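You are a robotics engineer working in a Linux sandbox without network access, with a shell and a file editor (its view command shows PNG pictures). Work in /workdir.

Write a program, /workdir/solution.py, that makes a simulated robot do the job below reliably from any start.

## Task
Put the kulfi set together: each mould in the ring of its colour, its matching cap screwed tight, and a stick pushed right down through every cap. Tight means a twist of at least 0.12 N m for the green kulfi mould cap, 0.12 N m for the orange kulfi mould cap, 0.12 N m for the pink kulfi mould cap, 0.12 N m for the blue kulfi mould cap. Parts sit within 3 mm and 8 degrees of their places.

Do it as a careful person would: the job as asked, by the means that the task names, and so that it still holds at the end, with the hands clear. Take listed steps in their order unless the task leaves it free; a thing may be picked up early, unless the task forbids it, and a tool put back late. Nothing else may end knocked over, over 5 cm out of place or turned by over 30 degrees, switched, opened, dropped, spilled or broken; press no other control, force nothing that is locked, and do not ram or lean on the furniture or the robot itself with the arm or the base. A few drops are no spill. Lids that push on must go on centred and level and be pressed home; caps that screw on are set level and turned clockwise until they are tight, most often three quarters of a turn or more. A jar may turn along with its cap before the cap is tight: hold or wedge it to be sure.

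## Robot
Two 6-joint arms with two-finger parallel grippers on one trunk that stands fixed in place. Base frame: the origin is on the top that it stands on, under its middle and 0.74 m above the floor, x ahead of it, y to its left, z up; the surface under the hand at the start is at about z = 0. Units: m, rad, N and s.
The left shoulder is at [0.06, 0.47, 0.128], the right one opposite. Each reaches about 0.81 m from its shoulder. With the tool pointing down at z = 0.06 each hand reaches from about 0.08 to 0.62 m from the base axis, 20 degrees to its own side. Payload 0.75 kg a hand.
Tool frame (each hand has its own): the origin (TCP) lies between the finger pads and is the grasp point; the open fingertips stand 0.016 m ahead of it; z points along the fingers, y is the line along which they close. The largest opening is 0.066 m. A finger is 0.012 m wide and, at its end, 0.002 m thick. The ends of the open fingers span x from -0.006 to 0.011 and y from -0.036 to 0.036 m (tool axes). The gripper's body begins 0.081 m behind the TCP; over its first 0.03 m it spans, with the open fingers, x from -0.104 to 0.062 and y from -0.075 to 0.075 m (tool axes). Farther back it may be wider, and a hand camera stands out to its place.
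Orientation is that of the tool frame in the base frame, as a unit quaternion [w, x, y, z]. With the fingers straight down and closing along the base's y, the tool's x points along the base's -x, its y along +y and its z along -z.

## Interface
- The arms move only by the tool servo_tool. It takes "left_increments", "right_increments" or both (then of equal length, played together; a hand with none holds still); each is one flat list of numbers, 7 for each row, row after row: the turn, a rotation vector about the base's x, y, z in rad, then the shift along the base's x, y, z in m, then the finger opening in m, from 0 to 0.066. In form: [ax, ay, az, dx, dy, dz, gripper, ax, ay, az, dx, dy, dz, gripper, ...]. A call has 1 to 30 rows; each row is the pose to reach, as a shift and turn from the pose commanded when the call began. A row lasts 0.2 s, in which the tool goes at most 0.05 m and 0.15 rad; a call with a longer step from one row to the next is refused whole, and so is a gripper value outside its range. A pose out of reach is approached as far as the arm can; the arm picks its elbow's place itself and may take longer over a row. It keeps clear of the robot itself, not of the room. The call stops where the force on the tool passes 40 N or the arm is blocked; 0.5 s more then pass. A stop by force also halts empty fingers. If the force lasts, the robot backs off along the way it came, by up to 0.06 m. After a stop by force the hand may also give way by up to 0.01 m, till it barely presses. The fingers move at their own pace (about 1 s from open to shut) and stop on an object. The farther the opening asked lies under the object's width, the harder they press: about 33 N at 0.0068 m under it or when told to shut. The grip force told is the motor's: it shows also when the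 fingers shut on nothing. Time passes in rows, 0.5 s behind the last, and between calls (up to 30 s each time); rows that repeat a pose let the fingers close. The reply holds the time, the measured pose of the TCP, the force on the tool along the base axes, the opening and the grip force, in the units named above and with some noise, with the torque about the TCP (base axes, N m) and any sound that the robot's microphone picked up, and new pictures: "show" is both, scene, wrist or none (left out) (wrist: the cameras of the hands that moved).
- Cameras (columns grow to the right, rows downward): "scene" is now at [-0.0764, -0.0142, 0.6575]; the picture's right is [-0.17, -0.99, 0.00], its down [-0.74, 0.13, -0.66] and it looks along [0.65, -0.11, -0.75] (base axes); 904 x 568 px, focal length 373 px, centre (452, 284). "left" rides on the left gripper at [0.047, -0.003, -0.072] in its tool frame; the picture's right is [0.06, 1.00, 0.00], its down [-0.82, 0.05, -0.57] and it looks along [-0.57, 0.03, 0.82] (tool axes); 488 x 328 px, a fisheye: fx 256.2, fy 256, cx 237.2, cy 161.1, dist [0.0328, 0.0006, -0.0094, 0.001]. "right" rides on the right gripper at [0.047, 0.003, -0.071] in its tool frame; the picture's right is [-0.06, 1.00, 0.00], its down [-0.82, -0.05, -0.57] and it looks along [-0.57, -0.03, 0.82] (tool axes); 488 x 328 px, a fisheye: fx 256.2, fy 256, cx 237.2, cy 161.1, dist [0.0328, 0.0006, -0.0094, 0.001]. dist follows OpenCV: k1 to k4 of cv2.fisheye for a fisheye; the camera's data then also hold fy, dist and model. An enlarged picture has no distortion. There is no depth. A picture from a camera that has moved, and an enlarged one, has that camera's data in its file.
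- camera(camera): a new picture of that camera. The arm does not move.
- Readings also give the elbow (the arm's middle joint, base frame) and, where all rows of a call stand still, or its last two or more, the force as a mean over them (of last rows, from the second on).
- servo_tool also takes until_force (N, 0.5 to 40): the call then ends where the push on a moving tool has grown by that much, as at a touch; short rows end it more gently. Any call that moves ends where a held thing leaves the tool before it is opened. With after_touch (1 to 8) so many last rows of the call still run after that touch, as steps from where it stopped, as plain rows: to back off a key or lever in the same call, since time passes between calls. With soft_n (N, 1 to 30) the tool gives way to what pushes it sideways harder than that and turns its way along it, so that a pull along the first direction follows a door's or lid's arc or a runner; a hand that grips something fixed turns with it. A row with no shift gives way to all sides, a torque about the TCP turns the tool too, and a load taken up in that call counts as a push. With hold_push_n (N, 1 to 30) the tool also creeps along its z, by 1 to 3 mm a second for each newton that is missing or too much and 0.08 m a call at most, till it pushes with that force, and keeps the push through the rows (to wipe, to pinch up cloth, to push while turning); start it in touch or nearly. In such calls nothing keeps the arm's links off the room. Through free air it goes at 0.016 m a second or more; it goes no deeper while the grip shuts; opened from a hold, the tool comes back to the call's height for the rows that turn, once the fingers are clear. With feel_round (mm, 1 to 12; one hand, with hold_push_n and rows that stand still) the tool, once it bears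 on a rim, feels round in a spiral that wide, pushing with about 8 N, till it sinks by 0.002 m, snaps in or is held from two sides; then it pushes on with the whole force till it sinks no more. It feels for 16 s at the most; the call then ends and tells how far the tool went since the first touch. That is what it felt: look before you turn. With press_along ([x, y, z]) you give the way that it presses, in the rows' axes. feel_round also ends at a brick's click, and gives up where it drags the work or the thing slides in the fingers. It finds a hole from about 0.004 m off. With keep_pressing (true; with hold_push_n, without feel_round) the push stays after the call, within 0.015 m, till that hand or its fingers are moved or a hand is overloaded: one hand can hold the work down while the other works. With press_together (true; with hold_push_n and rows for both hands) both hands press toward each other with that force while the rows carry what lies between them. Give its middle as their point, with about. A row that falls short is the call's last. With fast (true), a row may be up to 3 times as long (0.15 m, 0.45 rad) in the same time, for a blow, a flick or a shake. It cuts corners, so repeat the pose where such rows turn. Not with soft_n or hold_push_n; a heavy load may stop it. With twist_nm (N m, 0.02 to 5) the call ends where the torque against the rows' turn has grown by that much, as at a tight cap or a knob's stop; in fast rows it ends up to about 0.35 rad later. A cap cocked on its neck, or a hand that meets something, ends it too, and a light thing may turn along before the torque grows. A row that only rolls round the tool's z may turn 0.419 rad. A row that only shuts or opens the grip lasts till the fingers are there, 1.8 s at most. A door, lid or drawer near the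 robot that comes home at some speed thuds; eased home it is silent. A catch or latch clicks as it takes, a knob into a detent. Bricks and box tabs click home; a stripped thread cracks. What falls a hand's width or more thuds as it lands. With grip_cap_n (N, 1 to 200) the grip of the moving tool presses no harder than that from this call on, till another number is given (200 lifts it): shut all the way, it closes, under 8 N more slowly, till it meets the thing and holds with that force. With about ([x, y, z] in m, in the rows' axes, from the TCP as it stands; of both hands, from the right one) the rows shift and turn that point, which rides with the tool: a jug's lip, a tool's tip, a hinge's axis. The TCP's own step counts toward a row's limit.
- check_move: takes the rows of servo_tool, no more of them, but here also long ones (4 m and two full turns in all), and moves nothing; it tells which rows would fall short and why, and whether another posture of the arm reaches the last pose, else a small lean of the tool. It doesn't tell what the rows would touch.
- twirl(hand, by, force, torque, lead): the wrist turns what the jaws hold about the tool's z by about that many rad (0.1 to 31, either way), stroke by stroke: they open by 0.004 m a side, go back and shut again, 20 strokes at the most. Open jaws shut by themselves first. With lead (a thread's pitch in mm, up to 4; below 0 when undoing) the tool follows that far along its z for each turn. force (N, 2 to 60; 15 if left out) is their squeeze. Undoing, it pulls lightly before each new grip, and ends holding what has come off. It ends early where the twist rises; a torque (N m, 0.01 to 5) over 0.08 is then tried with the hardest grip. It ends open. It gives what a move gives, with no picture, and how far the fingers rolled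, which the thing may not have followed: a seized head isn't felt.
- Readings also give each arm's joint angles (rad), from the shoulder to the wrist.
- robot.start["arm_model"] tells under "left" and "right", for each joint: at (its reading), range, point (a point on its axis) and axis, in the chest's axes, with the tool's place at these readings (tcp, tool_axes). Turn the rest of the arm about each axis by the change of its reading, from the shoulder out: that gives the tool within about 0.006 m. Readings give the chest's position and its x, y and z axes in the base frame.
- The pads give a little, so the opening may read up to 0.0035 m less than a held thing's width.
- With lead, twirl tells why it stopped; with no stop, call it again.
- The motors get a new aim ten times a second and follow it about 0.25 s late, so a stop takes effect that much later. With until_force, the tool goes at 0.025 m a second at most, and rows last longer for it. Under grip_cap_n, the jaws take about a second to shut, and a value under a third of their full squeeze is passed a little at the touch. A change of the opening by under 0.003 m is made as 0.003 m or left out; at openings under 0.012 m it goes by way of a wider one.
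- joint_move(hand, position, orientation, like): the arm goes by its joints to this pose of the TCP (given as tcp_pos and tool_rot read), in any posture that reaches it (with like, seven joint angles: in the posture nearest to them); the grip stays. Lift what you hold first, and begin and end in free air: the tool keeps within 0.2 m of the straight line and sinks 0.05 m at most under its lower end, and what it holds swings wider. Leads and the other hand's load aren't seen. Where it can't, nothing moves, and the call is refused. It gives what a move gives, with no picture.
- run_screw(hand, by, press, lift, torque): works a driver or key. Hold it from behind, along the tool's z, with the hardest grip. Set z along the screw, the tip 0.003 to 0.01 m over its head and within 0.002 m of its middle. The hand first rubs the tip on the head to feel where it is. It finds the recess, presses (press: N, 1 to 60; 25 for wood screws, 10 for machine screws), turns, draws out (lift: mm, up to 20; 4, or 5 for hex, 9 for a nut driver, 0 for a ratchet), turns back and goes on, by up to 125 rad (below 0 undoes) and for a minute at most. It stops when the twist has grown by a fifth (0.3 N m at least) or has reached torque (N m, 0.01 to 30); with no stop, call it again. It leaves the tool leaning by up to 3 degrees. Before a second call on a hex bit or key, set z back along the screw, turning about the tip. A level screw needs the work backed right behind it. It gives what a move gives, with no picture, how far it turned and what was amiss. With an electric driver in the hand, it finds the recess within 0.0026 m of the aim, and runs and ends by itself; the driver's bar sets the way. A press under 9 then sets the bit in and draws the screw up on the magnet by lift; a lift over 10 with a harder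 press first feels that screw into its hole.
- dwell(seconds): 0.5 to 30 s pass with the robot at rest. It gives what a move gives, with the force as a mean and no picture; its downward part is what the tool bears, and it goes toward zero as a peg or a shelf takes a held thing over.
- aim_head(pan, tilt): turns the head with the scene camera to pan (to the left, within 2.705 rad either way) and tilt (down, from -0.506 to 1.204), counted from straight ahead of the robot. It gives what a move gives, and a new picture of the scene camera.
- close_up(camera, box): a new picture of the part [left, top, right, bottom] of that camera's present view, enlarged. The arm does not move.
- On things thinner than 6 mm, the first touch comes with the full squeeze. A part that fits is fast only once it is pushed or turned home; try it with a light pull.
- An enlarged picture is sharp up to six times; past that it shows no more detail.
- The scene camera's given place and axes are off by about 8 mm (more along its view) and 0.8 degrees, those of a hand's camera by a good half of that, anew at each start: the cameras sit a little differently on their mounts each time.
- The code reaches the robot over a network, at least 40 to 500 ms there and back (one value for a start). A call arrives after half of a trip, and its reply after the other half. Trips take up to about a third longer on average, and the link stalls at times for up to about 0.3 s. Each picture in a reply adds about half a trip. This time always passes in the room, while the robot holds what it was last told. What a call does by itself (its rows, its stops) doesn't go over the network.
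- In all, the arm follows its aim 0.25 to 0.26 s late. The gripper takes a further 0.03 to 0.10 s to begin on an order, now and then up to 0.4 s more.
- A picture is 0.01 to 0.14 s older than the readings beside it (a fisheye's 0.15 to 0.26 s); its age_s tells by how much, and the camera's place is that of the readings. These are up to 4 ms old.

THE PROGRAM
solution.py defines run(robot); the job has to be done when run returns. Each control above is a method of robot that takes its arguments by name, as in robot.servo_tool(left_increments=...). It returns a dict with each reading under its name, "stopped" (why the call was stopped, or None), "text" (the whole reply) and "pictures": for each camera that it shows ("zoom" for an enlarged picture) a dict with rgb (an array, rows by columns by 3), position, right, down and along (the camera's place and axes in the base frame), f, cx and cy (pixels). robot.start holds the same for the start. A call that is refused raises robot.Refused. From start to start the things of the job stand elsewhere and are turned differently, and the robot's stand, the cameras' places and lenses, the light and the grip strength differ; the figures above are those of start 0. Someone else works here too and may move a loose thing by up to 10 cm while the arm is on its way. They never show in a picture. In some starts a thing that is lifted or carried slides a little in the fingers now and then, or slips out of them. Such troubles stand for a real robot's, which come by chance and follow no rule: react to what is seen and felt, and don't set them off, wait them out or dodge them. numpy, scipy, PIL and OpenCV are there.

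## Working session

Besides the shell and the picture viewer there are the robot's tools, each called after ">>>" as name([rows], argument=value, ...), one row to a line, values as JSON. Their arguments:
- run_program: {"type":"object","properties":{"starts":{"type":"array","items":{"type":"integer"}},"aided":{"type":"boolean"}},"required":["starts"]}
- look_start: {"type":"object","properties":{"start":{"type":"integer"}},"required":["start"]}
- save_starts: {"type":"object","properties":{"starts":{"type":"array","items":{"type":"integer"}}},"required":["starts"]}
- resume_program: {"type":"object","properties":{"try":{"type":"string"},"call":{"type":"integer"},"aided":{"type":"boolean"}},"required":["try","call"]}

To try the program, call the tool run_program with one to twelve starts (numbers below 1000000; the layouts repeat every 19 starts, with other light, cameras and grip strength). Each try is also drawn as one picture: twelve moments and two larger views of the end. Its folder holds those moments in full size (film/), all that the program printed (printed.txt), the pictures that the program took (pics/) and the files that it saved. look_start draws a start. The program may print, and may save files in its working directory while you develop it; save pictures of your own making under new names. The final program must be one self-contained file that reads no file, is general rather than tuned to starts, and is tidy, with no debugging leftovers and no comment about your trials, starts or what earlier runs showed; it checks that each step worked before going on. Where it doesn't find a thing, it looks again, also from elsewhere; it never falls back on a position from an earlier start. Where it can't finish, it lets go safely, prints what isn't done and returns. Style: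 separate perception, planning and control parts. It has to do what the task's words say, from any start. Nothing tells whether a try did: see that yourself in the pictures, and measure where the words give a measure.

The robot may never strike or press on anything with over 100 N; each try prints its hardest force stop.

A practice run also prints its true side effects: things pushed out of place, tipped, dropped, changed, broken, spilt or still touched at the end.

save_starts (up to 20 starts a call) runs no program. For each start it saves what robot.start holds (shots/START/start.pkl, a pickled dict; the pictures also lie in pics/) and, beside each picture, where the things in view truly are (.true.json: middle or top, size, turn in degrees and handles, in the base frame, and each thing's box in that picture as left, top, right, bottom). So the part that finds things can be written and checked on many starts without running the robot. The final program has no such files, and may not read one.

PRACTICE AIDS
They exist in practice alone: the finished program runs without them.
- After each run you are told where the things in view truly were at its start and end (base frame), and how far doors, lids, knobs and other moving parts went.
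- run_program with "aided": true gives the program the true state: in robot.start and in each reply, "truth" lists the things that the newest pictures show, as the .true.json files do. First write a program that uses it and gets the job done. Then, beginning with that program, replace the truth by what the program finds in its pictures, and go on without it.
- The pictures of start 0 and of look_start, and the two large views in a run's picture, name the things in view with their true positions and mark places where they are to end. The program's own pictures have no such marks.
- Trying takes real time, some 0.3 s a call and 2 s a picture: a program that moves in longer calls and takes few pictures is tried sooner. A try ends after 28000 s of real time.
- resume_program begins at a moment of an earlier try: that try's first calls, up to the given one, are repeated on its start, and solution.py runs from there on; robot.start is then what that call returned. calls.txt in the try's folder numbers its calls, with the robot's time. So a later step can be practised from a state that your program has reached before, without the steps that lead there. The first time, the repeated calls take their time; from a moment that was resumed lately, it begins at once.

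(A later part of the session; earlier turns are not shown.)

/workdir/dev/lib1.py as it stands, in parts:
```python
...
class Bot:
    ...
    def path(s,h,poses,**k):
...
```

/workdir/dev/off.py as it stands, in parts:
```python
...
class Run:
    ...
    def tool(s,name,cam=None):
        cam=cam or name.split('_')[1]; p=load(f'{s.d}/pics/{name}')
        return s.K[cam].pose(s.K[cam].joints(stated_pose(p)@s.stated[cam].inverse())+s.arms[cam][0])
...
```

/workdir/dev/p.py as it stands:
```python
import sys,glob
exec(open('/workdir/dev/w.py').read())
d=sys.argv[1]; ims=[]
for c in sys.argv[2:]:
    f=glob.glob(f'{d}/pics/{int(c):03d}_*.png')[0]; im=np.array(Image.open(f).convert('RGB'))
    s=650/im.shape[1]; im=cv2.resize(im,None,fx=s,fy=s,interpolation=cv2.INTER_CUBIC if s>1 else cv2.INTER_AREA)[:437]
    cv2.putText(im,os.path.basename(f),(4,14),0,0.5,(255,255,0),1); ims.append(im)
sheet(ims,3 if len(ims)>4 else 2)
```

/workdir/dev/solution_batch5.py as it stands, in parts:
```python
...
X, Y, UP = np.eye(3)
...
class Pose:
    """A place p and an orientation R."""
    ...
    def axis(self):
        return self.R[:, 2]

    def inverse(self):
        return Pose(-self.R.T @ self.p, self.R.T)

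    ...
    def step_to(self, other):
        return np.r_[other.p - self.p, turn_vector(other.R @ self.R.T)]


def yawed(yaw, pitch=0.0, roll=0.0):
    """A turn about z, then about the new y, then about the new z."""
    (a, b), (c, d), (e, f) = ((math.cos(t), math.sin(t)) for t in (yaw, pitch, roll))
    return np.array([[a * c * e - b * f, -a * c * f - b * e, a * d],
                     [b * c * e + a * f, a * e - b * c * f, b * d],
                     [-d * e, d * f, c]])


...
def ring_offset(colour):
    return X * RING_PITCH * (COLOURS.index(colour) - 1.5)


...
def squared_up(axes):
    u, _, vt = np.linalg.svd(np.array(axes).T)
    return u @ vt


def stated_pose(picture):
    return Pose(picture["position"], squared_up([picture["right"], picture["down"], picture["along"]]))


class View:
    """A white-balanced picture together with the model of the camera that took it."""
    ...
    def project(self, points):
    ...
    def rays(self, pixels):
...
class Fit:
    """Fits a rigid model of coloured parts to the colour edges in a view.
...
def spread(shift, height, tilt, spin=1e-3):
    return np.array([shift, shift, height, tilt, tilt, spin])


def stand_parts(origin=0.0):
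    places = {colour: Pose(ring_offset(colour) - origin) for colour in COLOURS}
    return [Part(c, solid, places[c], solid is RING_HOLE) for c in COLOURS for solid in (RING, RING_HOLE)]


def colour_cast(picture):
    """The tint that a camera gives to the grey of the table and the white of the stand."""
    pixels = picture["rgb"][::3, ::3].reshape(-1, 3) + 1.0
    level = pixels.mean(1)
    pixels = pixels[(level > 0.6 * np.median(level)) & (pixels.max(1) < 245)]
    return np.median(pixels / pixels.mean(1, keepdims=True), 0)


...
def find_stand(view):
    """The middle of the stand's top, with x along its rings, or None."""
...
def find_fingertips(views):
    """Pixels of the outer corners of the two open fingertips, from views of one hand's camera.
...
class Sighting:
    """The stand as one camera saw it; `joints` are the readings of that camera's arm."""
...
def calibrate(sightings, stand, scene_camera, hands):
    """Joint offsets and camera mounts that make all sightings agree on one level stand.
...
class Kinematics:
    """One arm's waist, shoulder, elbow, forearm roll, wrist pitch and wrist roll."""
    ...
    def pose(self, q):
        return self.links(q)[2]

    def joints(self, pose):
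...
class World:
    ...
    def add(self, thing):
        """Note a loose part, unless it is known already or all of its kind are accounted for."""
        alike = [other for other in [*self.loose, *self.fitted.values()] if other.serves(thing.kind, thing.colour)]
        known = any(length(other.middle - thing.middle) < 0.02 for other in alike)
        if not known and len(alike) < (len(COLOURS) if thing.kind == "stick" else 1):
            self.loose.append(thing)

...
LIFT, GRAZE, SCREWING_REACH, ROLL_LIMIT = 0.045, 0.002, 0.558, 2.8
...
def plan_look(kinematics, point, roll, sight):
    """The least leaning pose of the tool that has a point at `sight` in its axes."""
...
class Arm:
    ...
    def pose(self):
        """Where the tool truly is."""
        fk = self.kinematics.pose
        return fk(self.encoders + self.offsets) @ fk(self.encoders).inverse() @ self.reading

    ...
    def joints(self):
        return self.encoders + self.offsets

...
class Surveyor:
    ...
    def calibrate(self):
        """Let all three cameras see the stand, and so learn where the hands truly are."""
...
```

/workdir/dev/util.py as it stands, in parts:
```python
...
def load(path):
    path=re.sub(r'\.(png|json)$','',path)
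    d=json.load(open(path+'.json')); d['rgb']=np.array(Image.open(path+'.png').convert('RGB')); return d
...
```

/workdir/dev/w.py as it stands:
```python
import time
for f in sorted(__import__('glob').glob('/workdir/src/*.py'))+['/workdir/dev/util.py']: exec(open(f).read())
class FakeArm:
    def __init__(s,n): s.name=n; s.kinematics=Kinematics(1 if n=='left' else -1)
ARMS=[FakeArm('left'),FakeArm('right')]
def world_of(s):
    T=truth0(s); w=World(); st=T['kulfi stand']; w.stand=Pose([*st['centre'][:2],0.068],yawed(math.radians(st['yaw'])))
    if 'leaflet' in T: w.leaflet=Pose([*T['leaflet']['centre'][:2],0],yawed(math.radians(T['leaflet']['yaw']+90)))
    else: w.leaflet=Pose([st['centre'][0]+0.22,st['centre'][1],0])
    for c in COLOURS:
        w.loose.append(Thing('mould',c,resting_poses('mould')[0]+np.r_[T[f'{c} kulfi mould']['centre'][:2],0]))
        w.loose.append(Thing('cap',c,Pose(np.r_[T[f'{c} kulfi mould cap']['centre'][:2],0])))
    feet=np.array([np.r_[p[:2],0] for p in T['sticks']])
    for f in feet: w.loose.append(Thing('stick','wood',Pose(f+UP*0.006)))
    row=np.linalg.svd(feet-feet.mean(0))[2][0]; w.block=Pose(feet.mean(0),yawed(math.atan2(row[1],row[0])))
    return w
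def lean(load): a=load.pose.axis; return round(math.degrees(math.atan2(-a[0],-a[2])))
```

View /workdir/v/a.png

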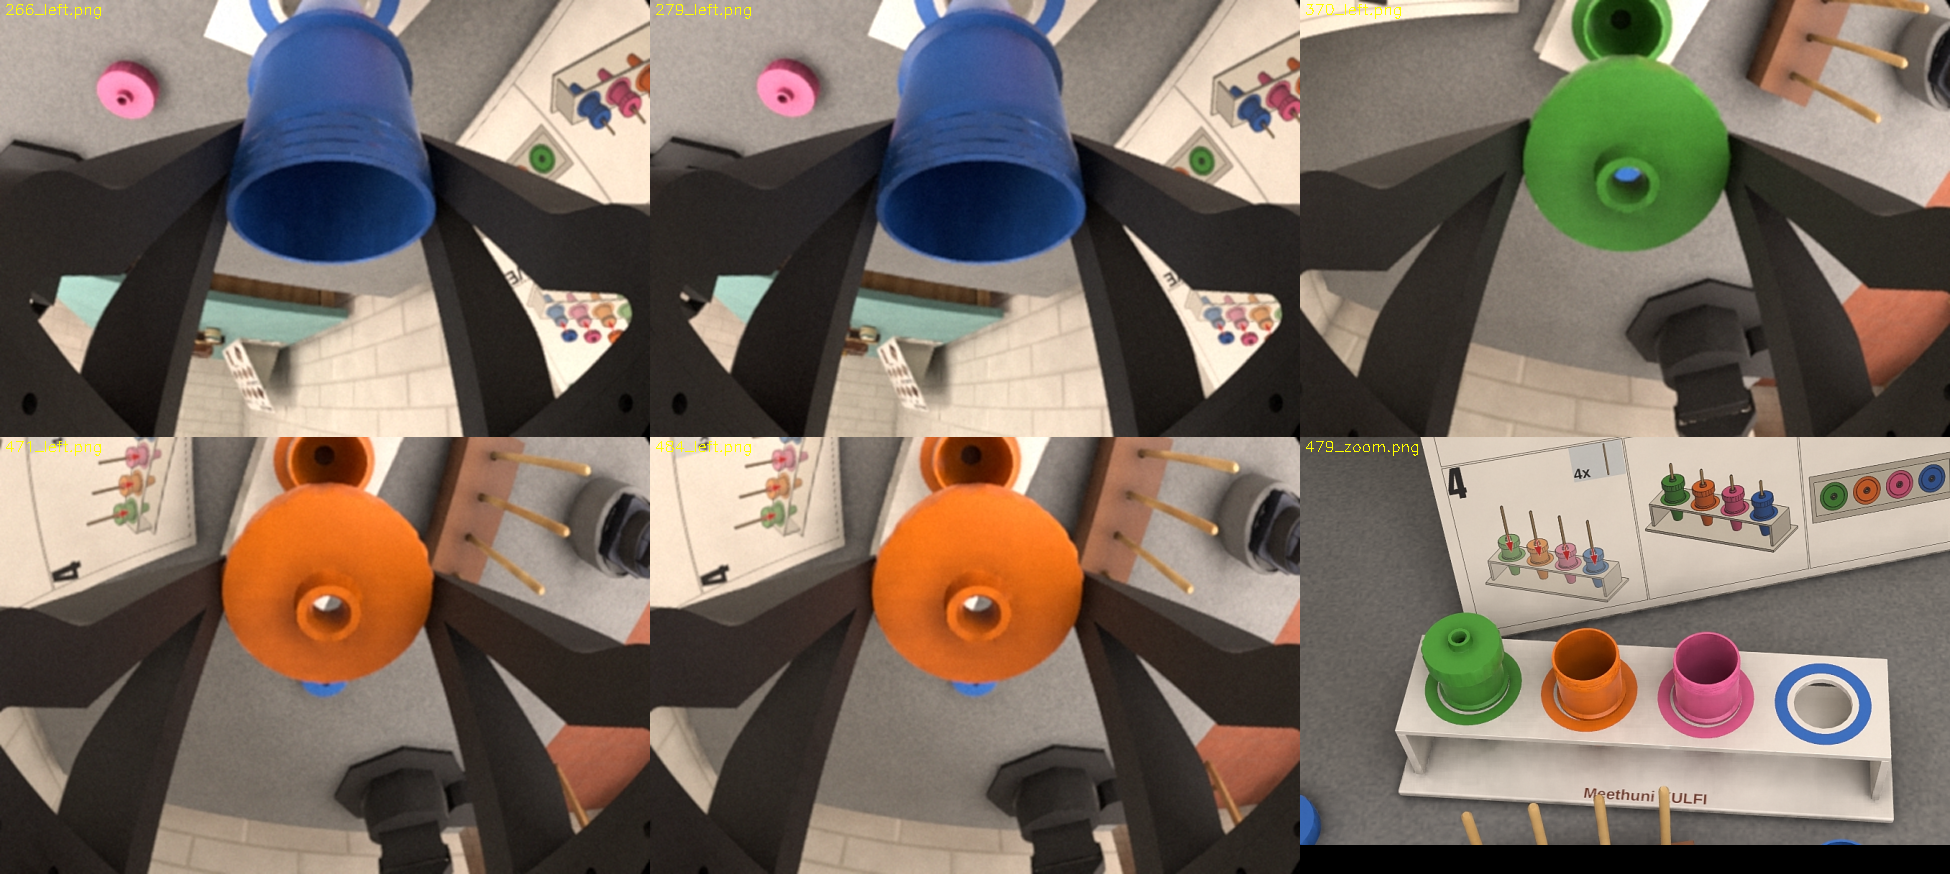

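```bash
cd /workdir && cat > /tmp/d.py <<'EOF'
exec(open('/workdir/dev/w.py').read())
rows=[]
for d in sorted(glob.glob('runs/03[0-5]_*'))+sorted(glob.glob('shots/*')):
    for cam in ('left','right'):
        try: p=json.load(open(f'{d}/pics/000_{cam}.json'))
        except Exception: continue
        P=stated_pose(p); pitch=math.degrees(math.atan2(P.axis[0],-P.axis[2])); 
        top=math.degrees(p['cy']/p['fy'])
        rows.append((pitch-top,d,cam,round(pitch,1),round(p['cy']),round(p['fy']),P.p.round(3)))
rows.sort(key=lambda r:r[0]); print(len(rows))
for r in rows[:5]+rows[len(rows)//2:len(rows)//2+1]+rows[-10:]: print(round(r[0],1),*r[1:])
print([ (round(r[0],1),*r[1:]) for r in rows if '176' in r[1]])
EOF
python /tmp/d.py; cat runs/035_start176/pics/000_left.json; cat runs/035_start176/pics/266_left.json
```

```text
126
-2.2 runs/034_start157 right 33.9 161 256 [ 0.345 -0.466  0.272]
-2.2 shots/12 right 33.9 161 256 [ 0.349 -0.468  0.274]
-2.2 runs/034_start164 right 33.9 161 256 [ 0.349 -0.466  0.274]
-2.2 runs/032_start145 right 33.9 161 256 [ 0.35  -0.467  0.274]
-2.2 runs/033_start145 right 33.9 161 256 [ 0.35  -0.467  0.274]
-1.8 runs/032_start141 right 34.3 161 256 [ 0.236 -0.049  0.329]
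-1.6 runs/035_start177 left 34.4 161 256 [0.265 0.162 0.301]
-1.6 shots/13 right 34.5 161 256 [ 0.24  -0.007  0.297]
-1.6 shots/8 right 34.5 161 256 [ 0.238 -0.029  0.333]
-1.6 runs/030_start121 right 34.5 161 256 [ 0.296 -0.081  0.297]
-1.6 shots/11 right 34.5 161 256 [ 0.286 -0.103  0.297]
-1.6 shots/1 right 34.5 161 256 [0.24  0.002 0.298]
-1.5 runs/034_start159 right 34.5 161 256 [ 0.236 -0.047  0.337]
-1.5 runs/030_start131 right 34.6 161 256 [ 0.239 -0.02   0.336]
-1.5 runs/030_start115 right 34.6 161 256 [0.241 0.004 0.298]
-1.4 runs/034_start162 right 34.6 161 256 [ 0.23  -0.071  0.351]
[(-2.1, 'runs/035_start176', 'right', 34.0, 161, 256, array([ 0.349, -0.466,  0.274])), (-1.8, 'runs/035_start176', 'left', 34.2, 161, 256, array([0.24 , 0.438, 0.39 ]))]
{"position": [0.2401, 0.4376, 0.3903], "right": [-0.061, 0.9981, 0.0016], "down": [0.8248, 0.0495, 0.5633], "along": [0.5621, 0.0357, -0.8263], "f": 256.2, "cx": 237.2, "cy": 161.1, "fy": 256.0, "dist": [0.0328, 0.0006, -0.0094, 0.001], "model": "fisheye", "age_s": 0.18}{"position": [0.2524, -0.0505, 0.2112], "right": [0.9406, 0.3369, 0.0422], "down": [0.1357, -0.4869, 0.8628], "along": [0.3112, -0.8059, -0.5037], "f": 256.2, "cx": 237.2, "cy": 161.1, "fy": 256.0, "dist": [0.0328, 0.0006, -0.0094, 0.001], "model": "fisheye", "age_s": 0.195}
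```

```bash
cd /workdir && cat > /tmp/d.py <<'EOF'
exec(open('/workdir/dev/w.py').read())
d='runs/035_start176/pics/'
stand=Pose([0.296,0.008,0.068],yawed(math.radians(-98)))
mount=Pose([0.047,-0.003,-0.072],squared_up([[0.06,1,0],[-0.82,0.05,-0.57],[-0.57,0.03,0.82]]))
k=Kinematics(1)
for n,c,h in ((266,'blue',0),(279,'blue',0),(109,'green',0),(370,'green',0.044),(471,'orange',0.044),(484,'orange',0.044)):
    p=load(d+f'{n:03d}_left'); v=View(p,stated_pose(p)); tool=v.pose@mount.inverse()
    pt=stand@ring_offset(c)+UP*h
    print(n,c,'px by reading',v.project(pt).round(),'in tool',(tool.inverse()@pt).round(3),'q',k.joints(tool).round(2))
    if h: print('   goal',k.joints(plan_look(k,pt,-ROLL_LIMIT,(0.025,0,0.12))).round(2), 'diff',(k.joints(tool)-k.joints(plan_look(k,pt,-ROLL_LIMIT,(0.025,0,0.12)))).round(3))
EOF
python /tmp/d.py; cat dev/hook.py | head -60
```

```text
266 blue px by reading [235.   2.] in tool [ 0.048 -0.004  0.086] q [-1.23  0.74  0.71  0.04  1.26  0.06]
279 blue px by reading [246.   2.] in tool [0.048 0.002 0.086] q [-1.23  0.73  0.72  0.02  1.25  0.07]
109 green px by reading [230.  56.] in tool [ 0.013 -0.005  0.093] q [-0.97  0.23  1.5   0.07  1.36  0.05]
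370 green px by reading [243.  39.] in tool [0.021 0.003 0.12 ] q [-0.93  0.16  1.35  0.03  1.62 -2.73]
   goal [-0.92  0.15  1.37 -0.    1.62 -2.78] diff [-0.019  0.01  -0.014  0.031 -0.004  0.047]
471 orange px by reading [244.  40.] in tool [0.021 0.004 0.119] q [-1.05  0.39  1.02  0.03  1.72 -2.74]
   goal [-1.03  0.38  1.03 -0.    1.73 -2.78] diff [-0.013  0.007 -0.009  0.029 -0.011  0.043]
484 orange px by reading [242.  40.] in tool [0.02  0.002 0.118] q [-1.05  0.39  1.01  0.03  1.73 -2.73]
   goal [-1.03  0.38  1.03 -0.    1.73 -2.78] diff [-0.018  0.013 -0.015  0.029 -0.005  0.05 ]

# ---- dev instrumentation (not part of the final program) ----
import pickle, time
np.set_printoptions(suppress=True,linewidth=220,precision=4)
LOG=[]; TRUTH={}
_call=Rig.call
def _logged(self,name,**k):
    r=_call(self,name,**k)
    self.time=r.get('time_s',getattr(self,'time',0))
    LOG.append((name,k,{a:b for a,b in r.items() if a!='pictures'},list(r.get('pictures',{})),{n:a.aim.copy() for n,a in self.arms.items()}))
    for t in r.get('truth') or []:
        if t['name']!='kulfi stick': TRUTH[t['name']]=t
    if r.get('truth'): TRUTH['sticks']=[t for t in r['truth'] if t['name']=='kulfi stick']
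    extra=[l for l in r['text'].split('\n') if not l.startswith(('time_s','left_','right_','chest','head pan','left joints','right joints')) and 'times; it has' not in l and not l.startswith('stops so far')]
    if extra and extra!=['taken'] and name!='check_move': print('   #',len(LOG),name,extra)
    return r
Rig.call=_logged
def mm(v): return (np.asarray(v)*1e3).round(1)
def deg(v): return np.degrees(v).round(1)
def say(*a): print(f'#{len(LOG)}',*a)
def tname(t): return f'{t.colour} kulfi mould'+(' cap' if t.kind=='cap' else '')
def tmid(t): return t.pose@(UP*{"mould":0.051,"cap":0.0102,"stick":0.0725}[t.kind])
def terr(t):
    if t.kind=='stick': T=min(TRUTH.get('sticks',[]),key=lambda s:length(s['centre']-tmid(t)),default=None)
    else: T=TRUTH.get(tname(t))
    return T and (mm(tmid(t)-T['centre']).tolist(),'tilt',float(deg(angle(t.pose.axis,UP*np.sign(t.pose.axis[2])))),T['tilt'])
def save(): pickle.dump(LOG,open('log.pkl','wb'))

# checkpoints for resume_program
class _P(pickle.Pickler):
    def persistent_id(self,o):
        if isinstance(o,type) and globals().get(o.__name__) is o: return o.__name__
        if o is ROBOT[0]: return 'ROBOT'
class _U(pickle.Unpickler):
    def persistent_load(self,n): return ROBOT[0] if n=='ROBOT' else globals()[n]
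ROBOT=[None]
def checkpoint(j,name):
    ROBOT[0]=j.rig.robot; j.rig.reply=None; j.ncalls=len(LOG)
    _P(open(f'ck_{name}.pkl','wb')).dump((j,TRUTH)); say('checkpoint',name)
def restore(robot,path):
    ROBOT[0]=robot; j,T=_U(open(path,'rb')).load(); TRUTH.update(T); LOG.extend([None]*j.ncalls)
    for a in j.arms: a.__dict__.setdefault('friction',{1:a.FRICTION.copy(),-1:a.FRICTION.copy()})
    return j
def lead_est(a):
    K=a.kinematics; q=K.joints(a.reading); P=K.pose(q)
    J=np.stack([P.step_to(K.pose(q+1e-5*d))/1e-5 for d in np.eye(6)],1)
    return a.SAG-J.T@np.r_[a.force,a.torque]/a.STIFFNESS
def lead(a): return a.aim-a.kinematics.joints(a.reading)
def _wrap(cls,name,after):
    f=getattr(cls,name)
    def g(self,*a,**k):
        r=f(self,*a,**k); after(self,r,*a); return r
    setattr(cls,name,g)
def lean_of(load): a=load.pose.axis; return round(math.degrees(math.atan2(-a[0],-a[2])),1),round(math.degrees(a[1]),1)
def padpt(load): return mm(load.pose@(UP*usual_spot(load.kind,0 if held_from_top(load) else 2).height))
_confirm=confirm
def confirm(v,thing,loose,gate,pivot=None,axes=None):
    r=_confirm(v,thing,loose,gate,pivot,axes)
    first,sup=refit(v,thing,loose,gate,pivot,axes); seen=thing.at(r) if r else first
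    say('  see',thing,('OK' if length(first.middle-seen.middle)<1e-9 else 'OK2') if r else 'NO','moved',mm(seen.middle-thing.middle),'turn',deg(angle(seen.pose.axis,thing.pose.axis)),'sup1 %.2f share %.2f'%(sup,filling(v,seen)),'err',terr(seen) if TRUTH else '')
```

```bash
cd /workdir && cat > dev/n1.py <<'EOF'
exec(open('/workdir/dev/w.py').read())
def recal(d,verbose=False):
    """calibration of a clean run, rebuilt from its pictures"""
    fs=sorted(glob.glob(d+'/pics/*.png'),key=lambda f:int(os.path.basename(f).split('_')[0]))
    name=lambda f:os.path.basename(f)[:-4].split('_')[1]
    casts={name(f):colour_cast(load(f)) for f in fs[:3]}
    rest=fs[3:]; z=[i for i,f in enumerate(rest) if name(f)=='zoom']
    sc=load(rest[0]); stand=find_stand(View(sc,stated_pose(sc),casts['scene']))
    def sight(cam,v,q=None):
        rough=Fit(v,stand_parts(),stand,spread(0.015,0.008,0.03,0.1),0.03); fit=Fit(v,stand_parts(),rough.pose,spread(0.02,0.02,0.1,0.1),0.005)
        if verbose: print(cam,round(fit.support,2),stand.step_to(fit.pose).round(3),q if q is None else q.round(2))
        return [Sighting(cam,v,fit,q)] if fit.support>0.4 else []
    p=load(rest[z[0]]); S=sight('scene',View(p,stated_pose(p),casts['scene'])); scene=stated_pose(p); hands={}
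    st=pickle.load(open('/workdir/shots/0/start.pkl','rb'))
    for n in ('left','right'):
        m=st['arm_model'][n]; mount=Pose(np.add(m['tcp'],st['chest position']),squared_up(m['tool_axes'])).inverse()@stated_pose(st['pictures'][n]); k=Kinematics(1 if n=='left' else -1); views=[]
        for f in rest[z[0]+1:z[1]]:
            if name(f)==n:
                p=load(f); views.append(View(p,stated_pose(p),casts[n])); S+=sight(n,views[-1],k.joints(views[-1].pose@mount.inverse()))
        tips=find_fingertips(views); hands[n]=k,mount,views[0].rays(tips)@views[0].pose.R
        if verbose: print('tips',tips.round(1).tolist())
    stand,sm,found=calibrate(S,stand,scene,hands)
    return stand,sm,found,hands,casts
def hand(d,n,cal):
    stand,sm,found,hands,casts=cal; f=glob.glob(f'{d}/pics/{n:03d}_*.png')[0]; cam=f.split('_')[-1][:-4]; p=load(f)
    if cam=='zoom': cam='scene' if p['position'][0]<0 else None
    if cam=='scene': return View(p,stated_pose(p)@sm,casts[cam]),None
    k,mount,_=hands[cam]; tool=k.pose(k.joints(stated_pose(p)@mount.inverse())+found[cam][0])
    return View(p,tool@found[cam][1],casts[cam]),tool
if __name__=='__main__':
    for d in sys.argv[1:]:
        stand,sm,found,hands,casts=recal(d,len(sys.argv)==2)
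        print(d[-3:],stand.p.round(4),*[(n,found[n][0].round(3),hands[n][1].step_to(found[n][1]).round(3)) for n in found],sep='\n   ')
EOF
python dev/n1.py runs/035_start176; python dev/n1.py runs/035_start18[0-4]
```

```text
scene 1.21 [ 0.009  0.001 -0.014  0.008  0.004 -0.001] None
left 0.53 [ 0.01  -0.022  0.002 -0.002 -0.039 -0.056] [-1.03  0.37  1.17 -0.01  1.59 -2.71]
left 1.01 [ 0.006 -0.004  0.001  0.005 -0.035 -0.058] [-1.02  0.31  1.27  0.    1.57  0.01]
left 0.67 [ 0.014 -0.006  0.001  0.025 -0.053 -0.056] [-0.99 -0.18  2.01 -0.03  0.81  1.45]
left 0.66 [ 0.015 -0.017  0.004  0.015 -0.047 -0.057] [-1.01  0.03  1.67  0.    1.14  2.71]
tips [[150.9, 88.7], [335.2, 100.5]]
right 0.21 [-0.018  0.001  0.015  0.11  -0.026  0.208] [ 1.08  0.46  1.03  0.    1.66 -2.71]
right 0.87 [ 0.015 -0.003  0.001  0.043  0.047 -0.072] [ 1.05 -0.25  2.22  0.05  0.48 -1.47]
right 1.08 [ 0.013 -0.005 -0.003  0.021 -0.006 -0.093] [ 1.09  0.38  1.15 -0.    1.62  0.  ]
right 1.11 [ 0.014  0.001  0.002  0.05   0.031 -0.079] [ 1.13 -0.11  1.94 -0.03  0.82  1.45]
right 0.64 [ 0.017 -0.001 -0.     0.038 -0.002 -0.089] [ 1.11  0.1   1.59 -0.    1.15  2.72]
tips [[158.6, 108.7], [322.7, 99.2]]
176
   [0.296  0.0069 0.068 ]
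   ('left', array([ 0.017, -0.002,  0.002, -0.034,  0.013, -0.041]), array([-0.009, -0.002,  0.002, -0.002, -0.002, -0.001]))
   ('right', array([-0.009,  0.006,  0.   ,  0.002,  0.018, -0.107]), array([-0.001, -0.001, -0.008,  0.008, -0.002,  0.003]))
180
   [ 0.3388 -0.113   0.068 ]
   ('left', array([-0.013,  0.006, -0.006,  0.041,  0.038, -0.05 ]), array([-0.004, -0.005,  0.004, -0.   , -0.   ,  0.003]))
   ('right', array([-0.001, -0.002,  0.005,  0.007,  0.024,  0.006]), array([ 0.001,  0.001, -0.004,  0.001, -0.001,  0.   ]))
182
   [ 0.3462 -0.1123  0.068 ]
   ('left', array([-0.014,  0.001, -0.003,  0.001, -0.034,  0.015]), array([ 0.005, -0.001, -0.007,  0.009, -0.002,  0.   ]))
   ('right', array([-0.017, -0.001, -0.001,  0.007,  0.029,  0.052]), array([ 0.   , -0.004,  0.002,  0.003, -0.003,  0.005]))
183
   [ 0.2492 -0.0026  0.068 ]
   ('left', array([-0.001,  0.011, -0.001, -0.003,  0.003, -0.003]), array([ 0.003,  0.003, -0.002,  0.   , -0.004, -0.002]))
   ('right', array([ 0.016,  0.006,  0.   , -0.048,  0.001,  0.013]), array([-0.   , -0.006,  0.004, -0.003,  0.005,  0.001]))
184
   [ 0.335  -0.0643  0.068 ]
   ('left', array([ 0.002,  0.007, -0.003, -0.022,  0.006,  0.021]), array([ 0.004, -0.002, -0.003,  0.003,  0.004,  0.   ]))
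   ('right', array([ 0.017,  0.006, -0.002, -0.05 ,  0.021, -0.042]), array([ 0.005,  0.001, -0.003,  0.002, -0.   ,  0.   ]))
```

```bash
cd /workdir && for s in 173 179 175; do echo == $s; grep -vn "s \(servo_tool\|joint_move\|dwell\|camera\|close_up\|aim_head\)$" runs/035_start$s/calls.txt | cut -c1-200 | head; grep -c aim_head runs/035_start$s/calls.txt;  grep -n aim_head runs/035_start$s/calls.txt | tr '\n' ';'; echo; ls runs/035_start$s/pics/*.png | sed 's/.*\///; s/.png//' | tr '\n' ' '; echo; done
```

```text
== 173
1
5:5 9.0 s aim_head;
000_left 000_right 000_scene 006_scene 007_scene 008_scene 009_zoom 014_left 019_left 024_left 029_left 034_left 042_right 047_right 052_right 057_right 062_right 066_zoom 067_scene 072_right 076_right 082_right 088_right 093_left 096_left 103_left 111_left 120_zoom 121_scene 126_left 129_left 138_left 143_left 147_right 151_right 157_right 164_right 175_zoom 176_scene 180_left 183_left 190_left 195_left 199_right 202_right 209_right 216_right 229_zoom 230_scene 234_right 238_right 243_right 253_zoom 254_scene 260_right 263_right 270_right 276_right 285_zoom 286_scene 290_left 293_left 298_left 303_left 307_left 362_zoom 363_scene 367_right 370_right 375_right 381_right 395_left 399_left 404_left 409_left 413_left 450_zoom 451_scene 455_left 481_zoom 482_scene 486_right 489_right 494_right 499_right 503_right 555_zoom 556_scene 561_left 564_left 569_left 573_left 585_right 588_right 593_right 597_right 601_right 645_zoom 646_scene 651_left 654_left 659_left 663_zoom 666_zoom 679_zoom 680_scene 684_left 687_left 692_left 696_zoom 699_zoom 714_zoom 715_scene 720_right 723_right 728_right 732_zoom 735_zoom 750_zoom 751_scene 755_right 758_right 763_right 767_zoom 770_zoom 784_zoom 785_scene 
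== 179
1
7:7 11.9 s aim_head;
000_left 000_right 000_scene 008_scene 009_scene 010_scene 011_zoom 016_left 021_left 026_left 031_left 036_left 044_right 049_right 054_right 059_right 064_right 068_zoom 069_scene 074_left 089_zoom 090_scene 091_zoom 092_scene 097_right 100_right 106_right 111_right 117_left 120_left 128_left 137_left 150_zoom 151_scene 155_left 159_left 164_left 170_left 174_right 178_right 184_right 191_right 203_zoom 204_scene 208_left 211_left 219_left 223_left 228_right 231_right 238_right 245_right 258_zoom 259_scene 263_right 266_right 272_right 281_zoom 282_scene 287_right 290_right 296_right 300_right 310_left 313_left 319_left 323_left 327_right 330_right 338_right 344_right 357_zoom 358_scene 362_left 365_left 370_left 375_left 383_left 434_zoom 435_scene 439_right 442_right 447_right 452_right 459_right 499_zoom 500_scene 504_right 527_zoom 528_scene 533_right 536_right 541_right 545_right 551_right 619_zoom 620_scene 625_left 628_left 633_left 637_left 648_right 651_right 656_right 660_right 664_right 706_zoom 707_scene 712_left 715_left 720_left 724_zoom 727_zoom 742_zoom 743_scene 748_right 751_right 756_right 760_zoom 763_zoom 777_zoom 778_scene 782_right 785_right 790_right 794_zoom 797_zoom 812_zoom 813_scene 817_right 820_right 825_right 829_zoom 832_zoom 845_zoom 846_scene 
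== 175
7
7:7 14.2 s aim_head;652:652 1372.0 s aim_head;677:677 1416.9 s aim_head;704:704 1465.9 s aim_head;745:745 1536.1 s aim_head;748:748 1542.5 s aim_head;801:801 1642.7 s aim_head;
000_left 000_right 000_scene 009_scene 010_scene 011_scene 012_zoom 017_left 022_left 027_left 032_left 037_left 045_right 050_right 055_right 060_right 065_right 069_zoom 070_scene 075_right 079_right 085_right 091_right 096_left 099_left 106_left 114_left 123_zoom 124_scene 128_left 132_left 138_left 144_left 149_right 152_right 159_right 166_right 176_zoom 177_scene 181_left 184_left 190_left 194_left 199_right 202_right 211_right 217_right 226_zoom 227_scene 231_right 234_right 240_right 244_right 254_left 258_left 264_left 270_left 274_right 277_right 284_right 292_right 301_zoom 302_scene 306_left 309_left 315_left 320_left 327_left 388_zoom 389_scene 393_right 396_right 401_right 406_right 414_right 459_zoom 460_scene 465_right 468_right 473_right 477_right 484_right 527_zoom 528_scene 533_left 536_left 541_left 545_left 558_right 561_right 566_right 570_right 575_right 628_zoom 629_scene 634_left 637_left 642_left 646_zoom 649_zoom 664_zoom 665_scene 670_right 673_right 678_right 682_zoom 685_zoom 700_zoom 701_scene 702_scene 703_scene 707_right 710_right 715_right 719_zoom 726_right 727_scene 728_zoom 729_scene 733_zoom 736_zoom 752_zoom 753_scene 754_scene 755_scene 759_right 762_right 767_right 771_zoom 774_zoom 795_scene 796_zoom 797_scene 798_scene 799_scene 803_left 806_left 811_left 816_left 820_right 823_right 829_right 835_zoom 838_zoom 852_scene 853_zoom 854_scene 858_right 861_right 870_right 874_right 883_left 886_left 891_left 895_left 899_right 903_right 909_right 915_zoom 918_zoom 931_zoom 932_scene 
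```

View /workdir/runs/035_start173/film.png

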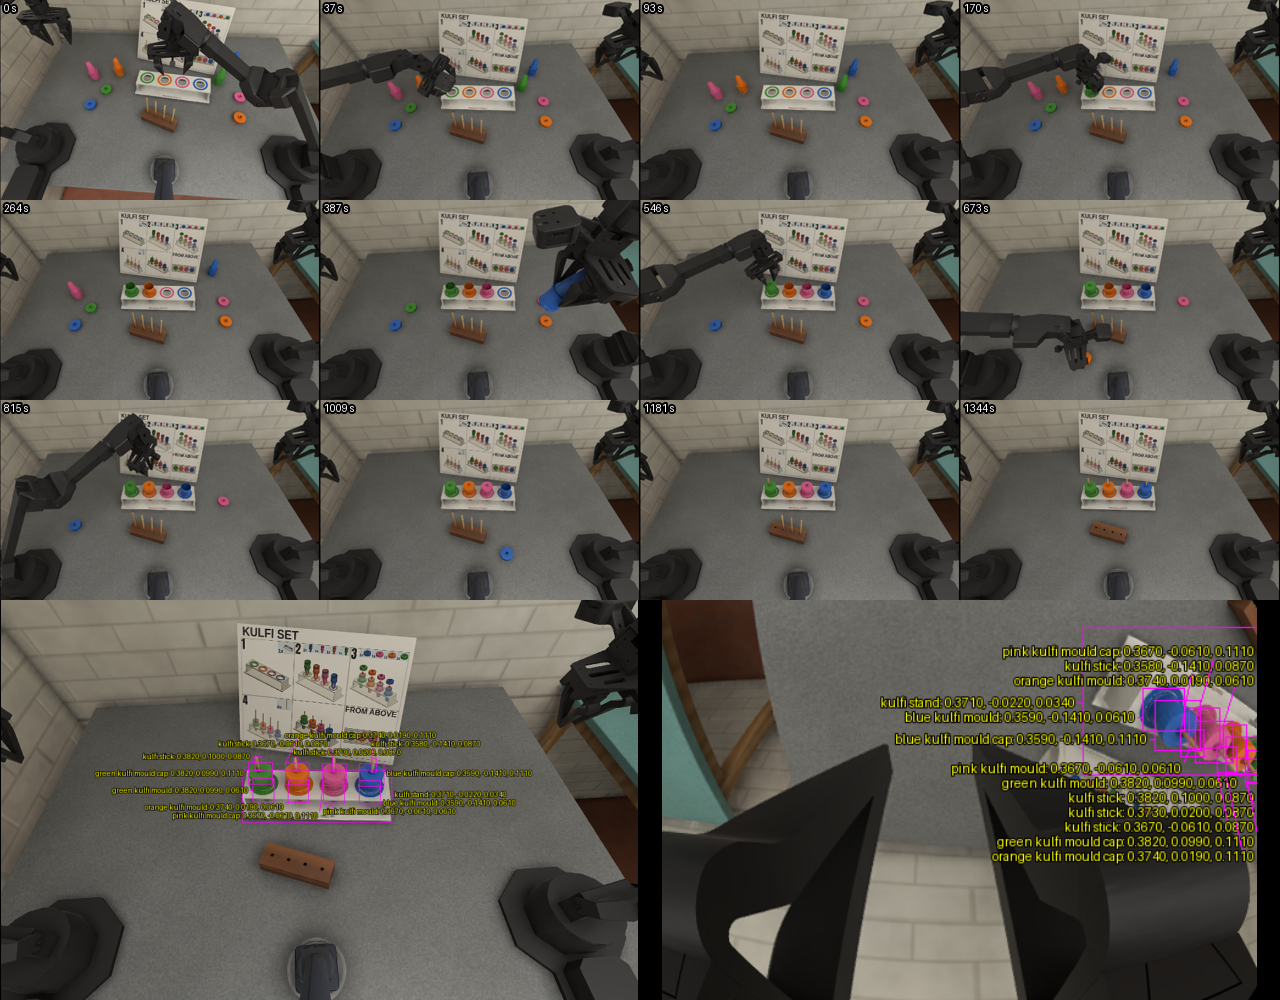

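```bash
cd /workdir && python dev/p.py runs/035_start175 665 673 678 701 715 719 726 803 858
```

```text
(no output)
```

View /workdir/v/a.png

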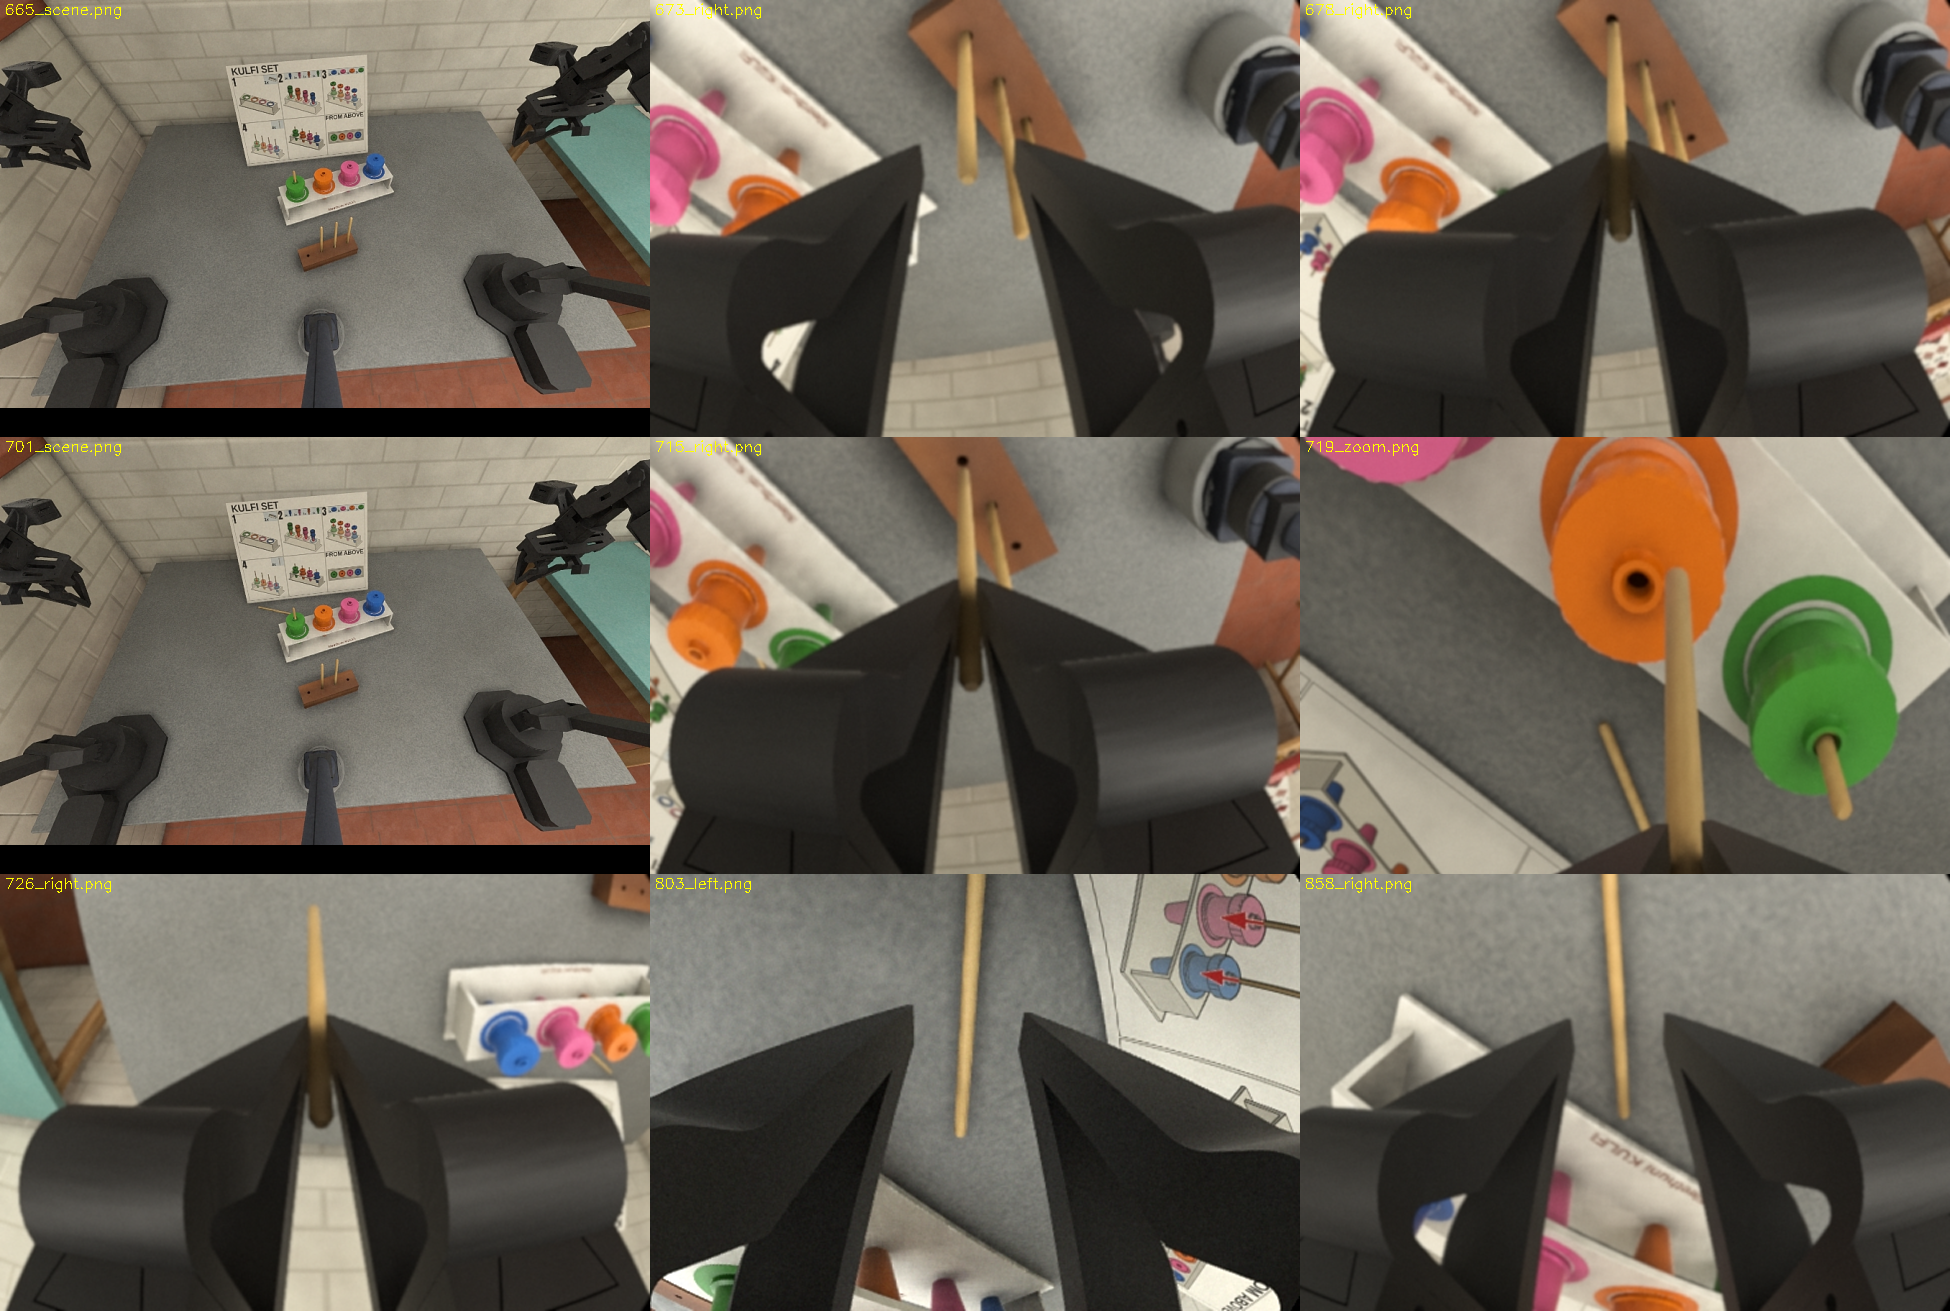

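```bash
cd /workdir && python dev/p.py runs/035_start175 682 685 700 771 774 796 835 838 853; sed -n '618,648p' runs/035_start175/calls.txt | tr '\n' ';'; echo; sed -n '720,746p' runs/035_start175/calls.txt | tr '\n' ';'; echo;  sed -n '783,802p' runs/035_start175/calls.txt | tr '\n' ';'
```

```text
618 1314.1 s joint_move;619 1315.6 s dwell;620 1316.1 s camera;621 1318.4 s servo_tool;622 1319.9 s dwell;623 1320.3 s camera;624 1322.6 s servo_tool;625 1324.3 s servo_tool;626 1326.6 s servo_tool;627 1328.1 s dwell;628 1328.6 s camera;629 1331.9 s servo_tool;630 1333.1 s joint_move;631 1334.5 s dwell;632 1335.0 s close_up;633 1337.2 s servo_tool;634 1338.7 s dwell;635 1339.2 s close_up;636 1341.5 s servo_tool;637 1342.6 s servo_tool;638 1343.8 s servo_tool;639 1345.0 s servo_tool;640 1346.2 s servo_tool;641 1348.2 s servo_tool;642 1351.2 s servo_tool;643 1354.2 s servo_tool;644 1355.4 s servo_tool;645 1356.9 s servo_tool;646 1358.5 s servo_tool;647 1360.9 s servo_tool;648 1364.9 s servo_tool;
720 1496.5 s dwell;721 1497.0 s close_up;722 1499.1 s servo_tool;723 1500.5 s dwell;724 1501.0 s close_up;725 1503.4 s servo_tool;726 1504.7 s servo_tool;727 1506.0 s servo_tool;728 1507.2 s servo_tool;729 1508.6 s servo_tool;730 1509.8 s servo_tool;731 1510.9 s servo_tool;732 1512.1 s servo_tool;733 1513.3 s servo_tool;734 1514.6 s servo_tool;735 1515.9 s servo_tool;736 1517.7 s servo_tool;737 1519.9 s servo_tool;738 1522.3 s servo_tool;739 1523.6 s servo_tool;740 1524.8 s servo_tool;741 1526.8 s servo_tool;742 1529.1 s servo_tool;743 1532.9 s servo_tool;744 1534.2 s joint_move;745 1536.1 s aim_head;746 1536.8 s close_up;
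783 1611.5 s joint_move;784 1612.9 s dwell;785 1613.4 s close_up;786 1615.5 s servo_tool;787 1616.9 s dwell;788 1617.3 s close_up;789 1619.6 s servo_tool;790 1620.8 s servo_tool;791 1622.0 s servo_tool;792 1624.0 s servo_tool;793 1626.4 s servo_tool;794 1628.8 s servo_tool;795 1630.0 s servo_tool;796 1631.1 s servo_tool;797 1633.7 s servo_tool;798 1636.2 s servo_tool;799 1639.7 s servo_tool;800 1640.9 s joint_move;801 1642.7 s aim_head;802 1643.4 s close_up;
```

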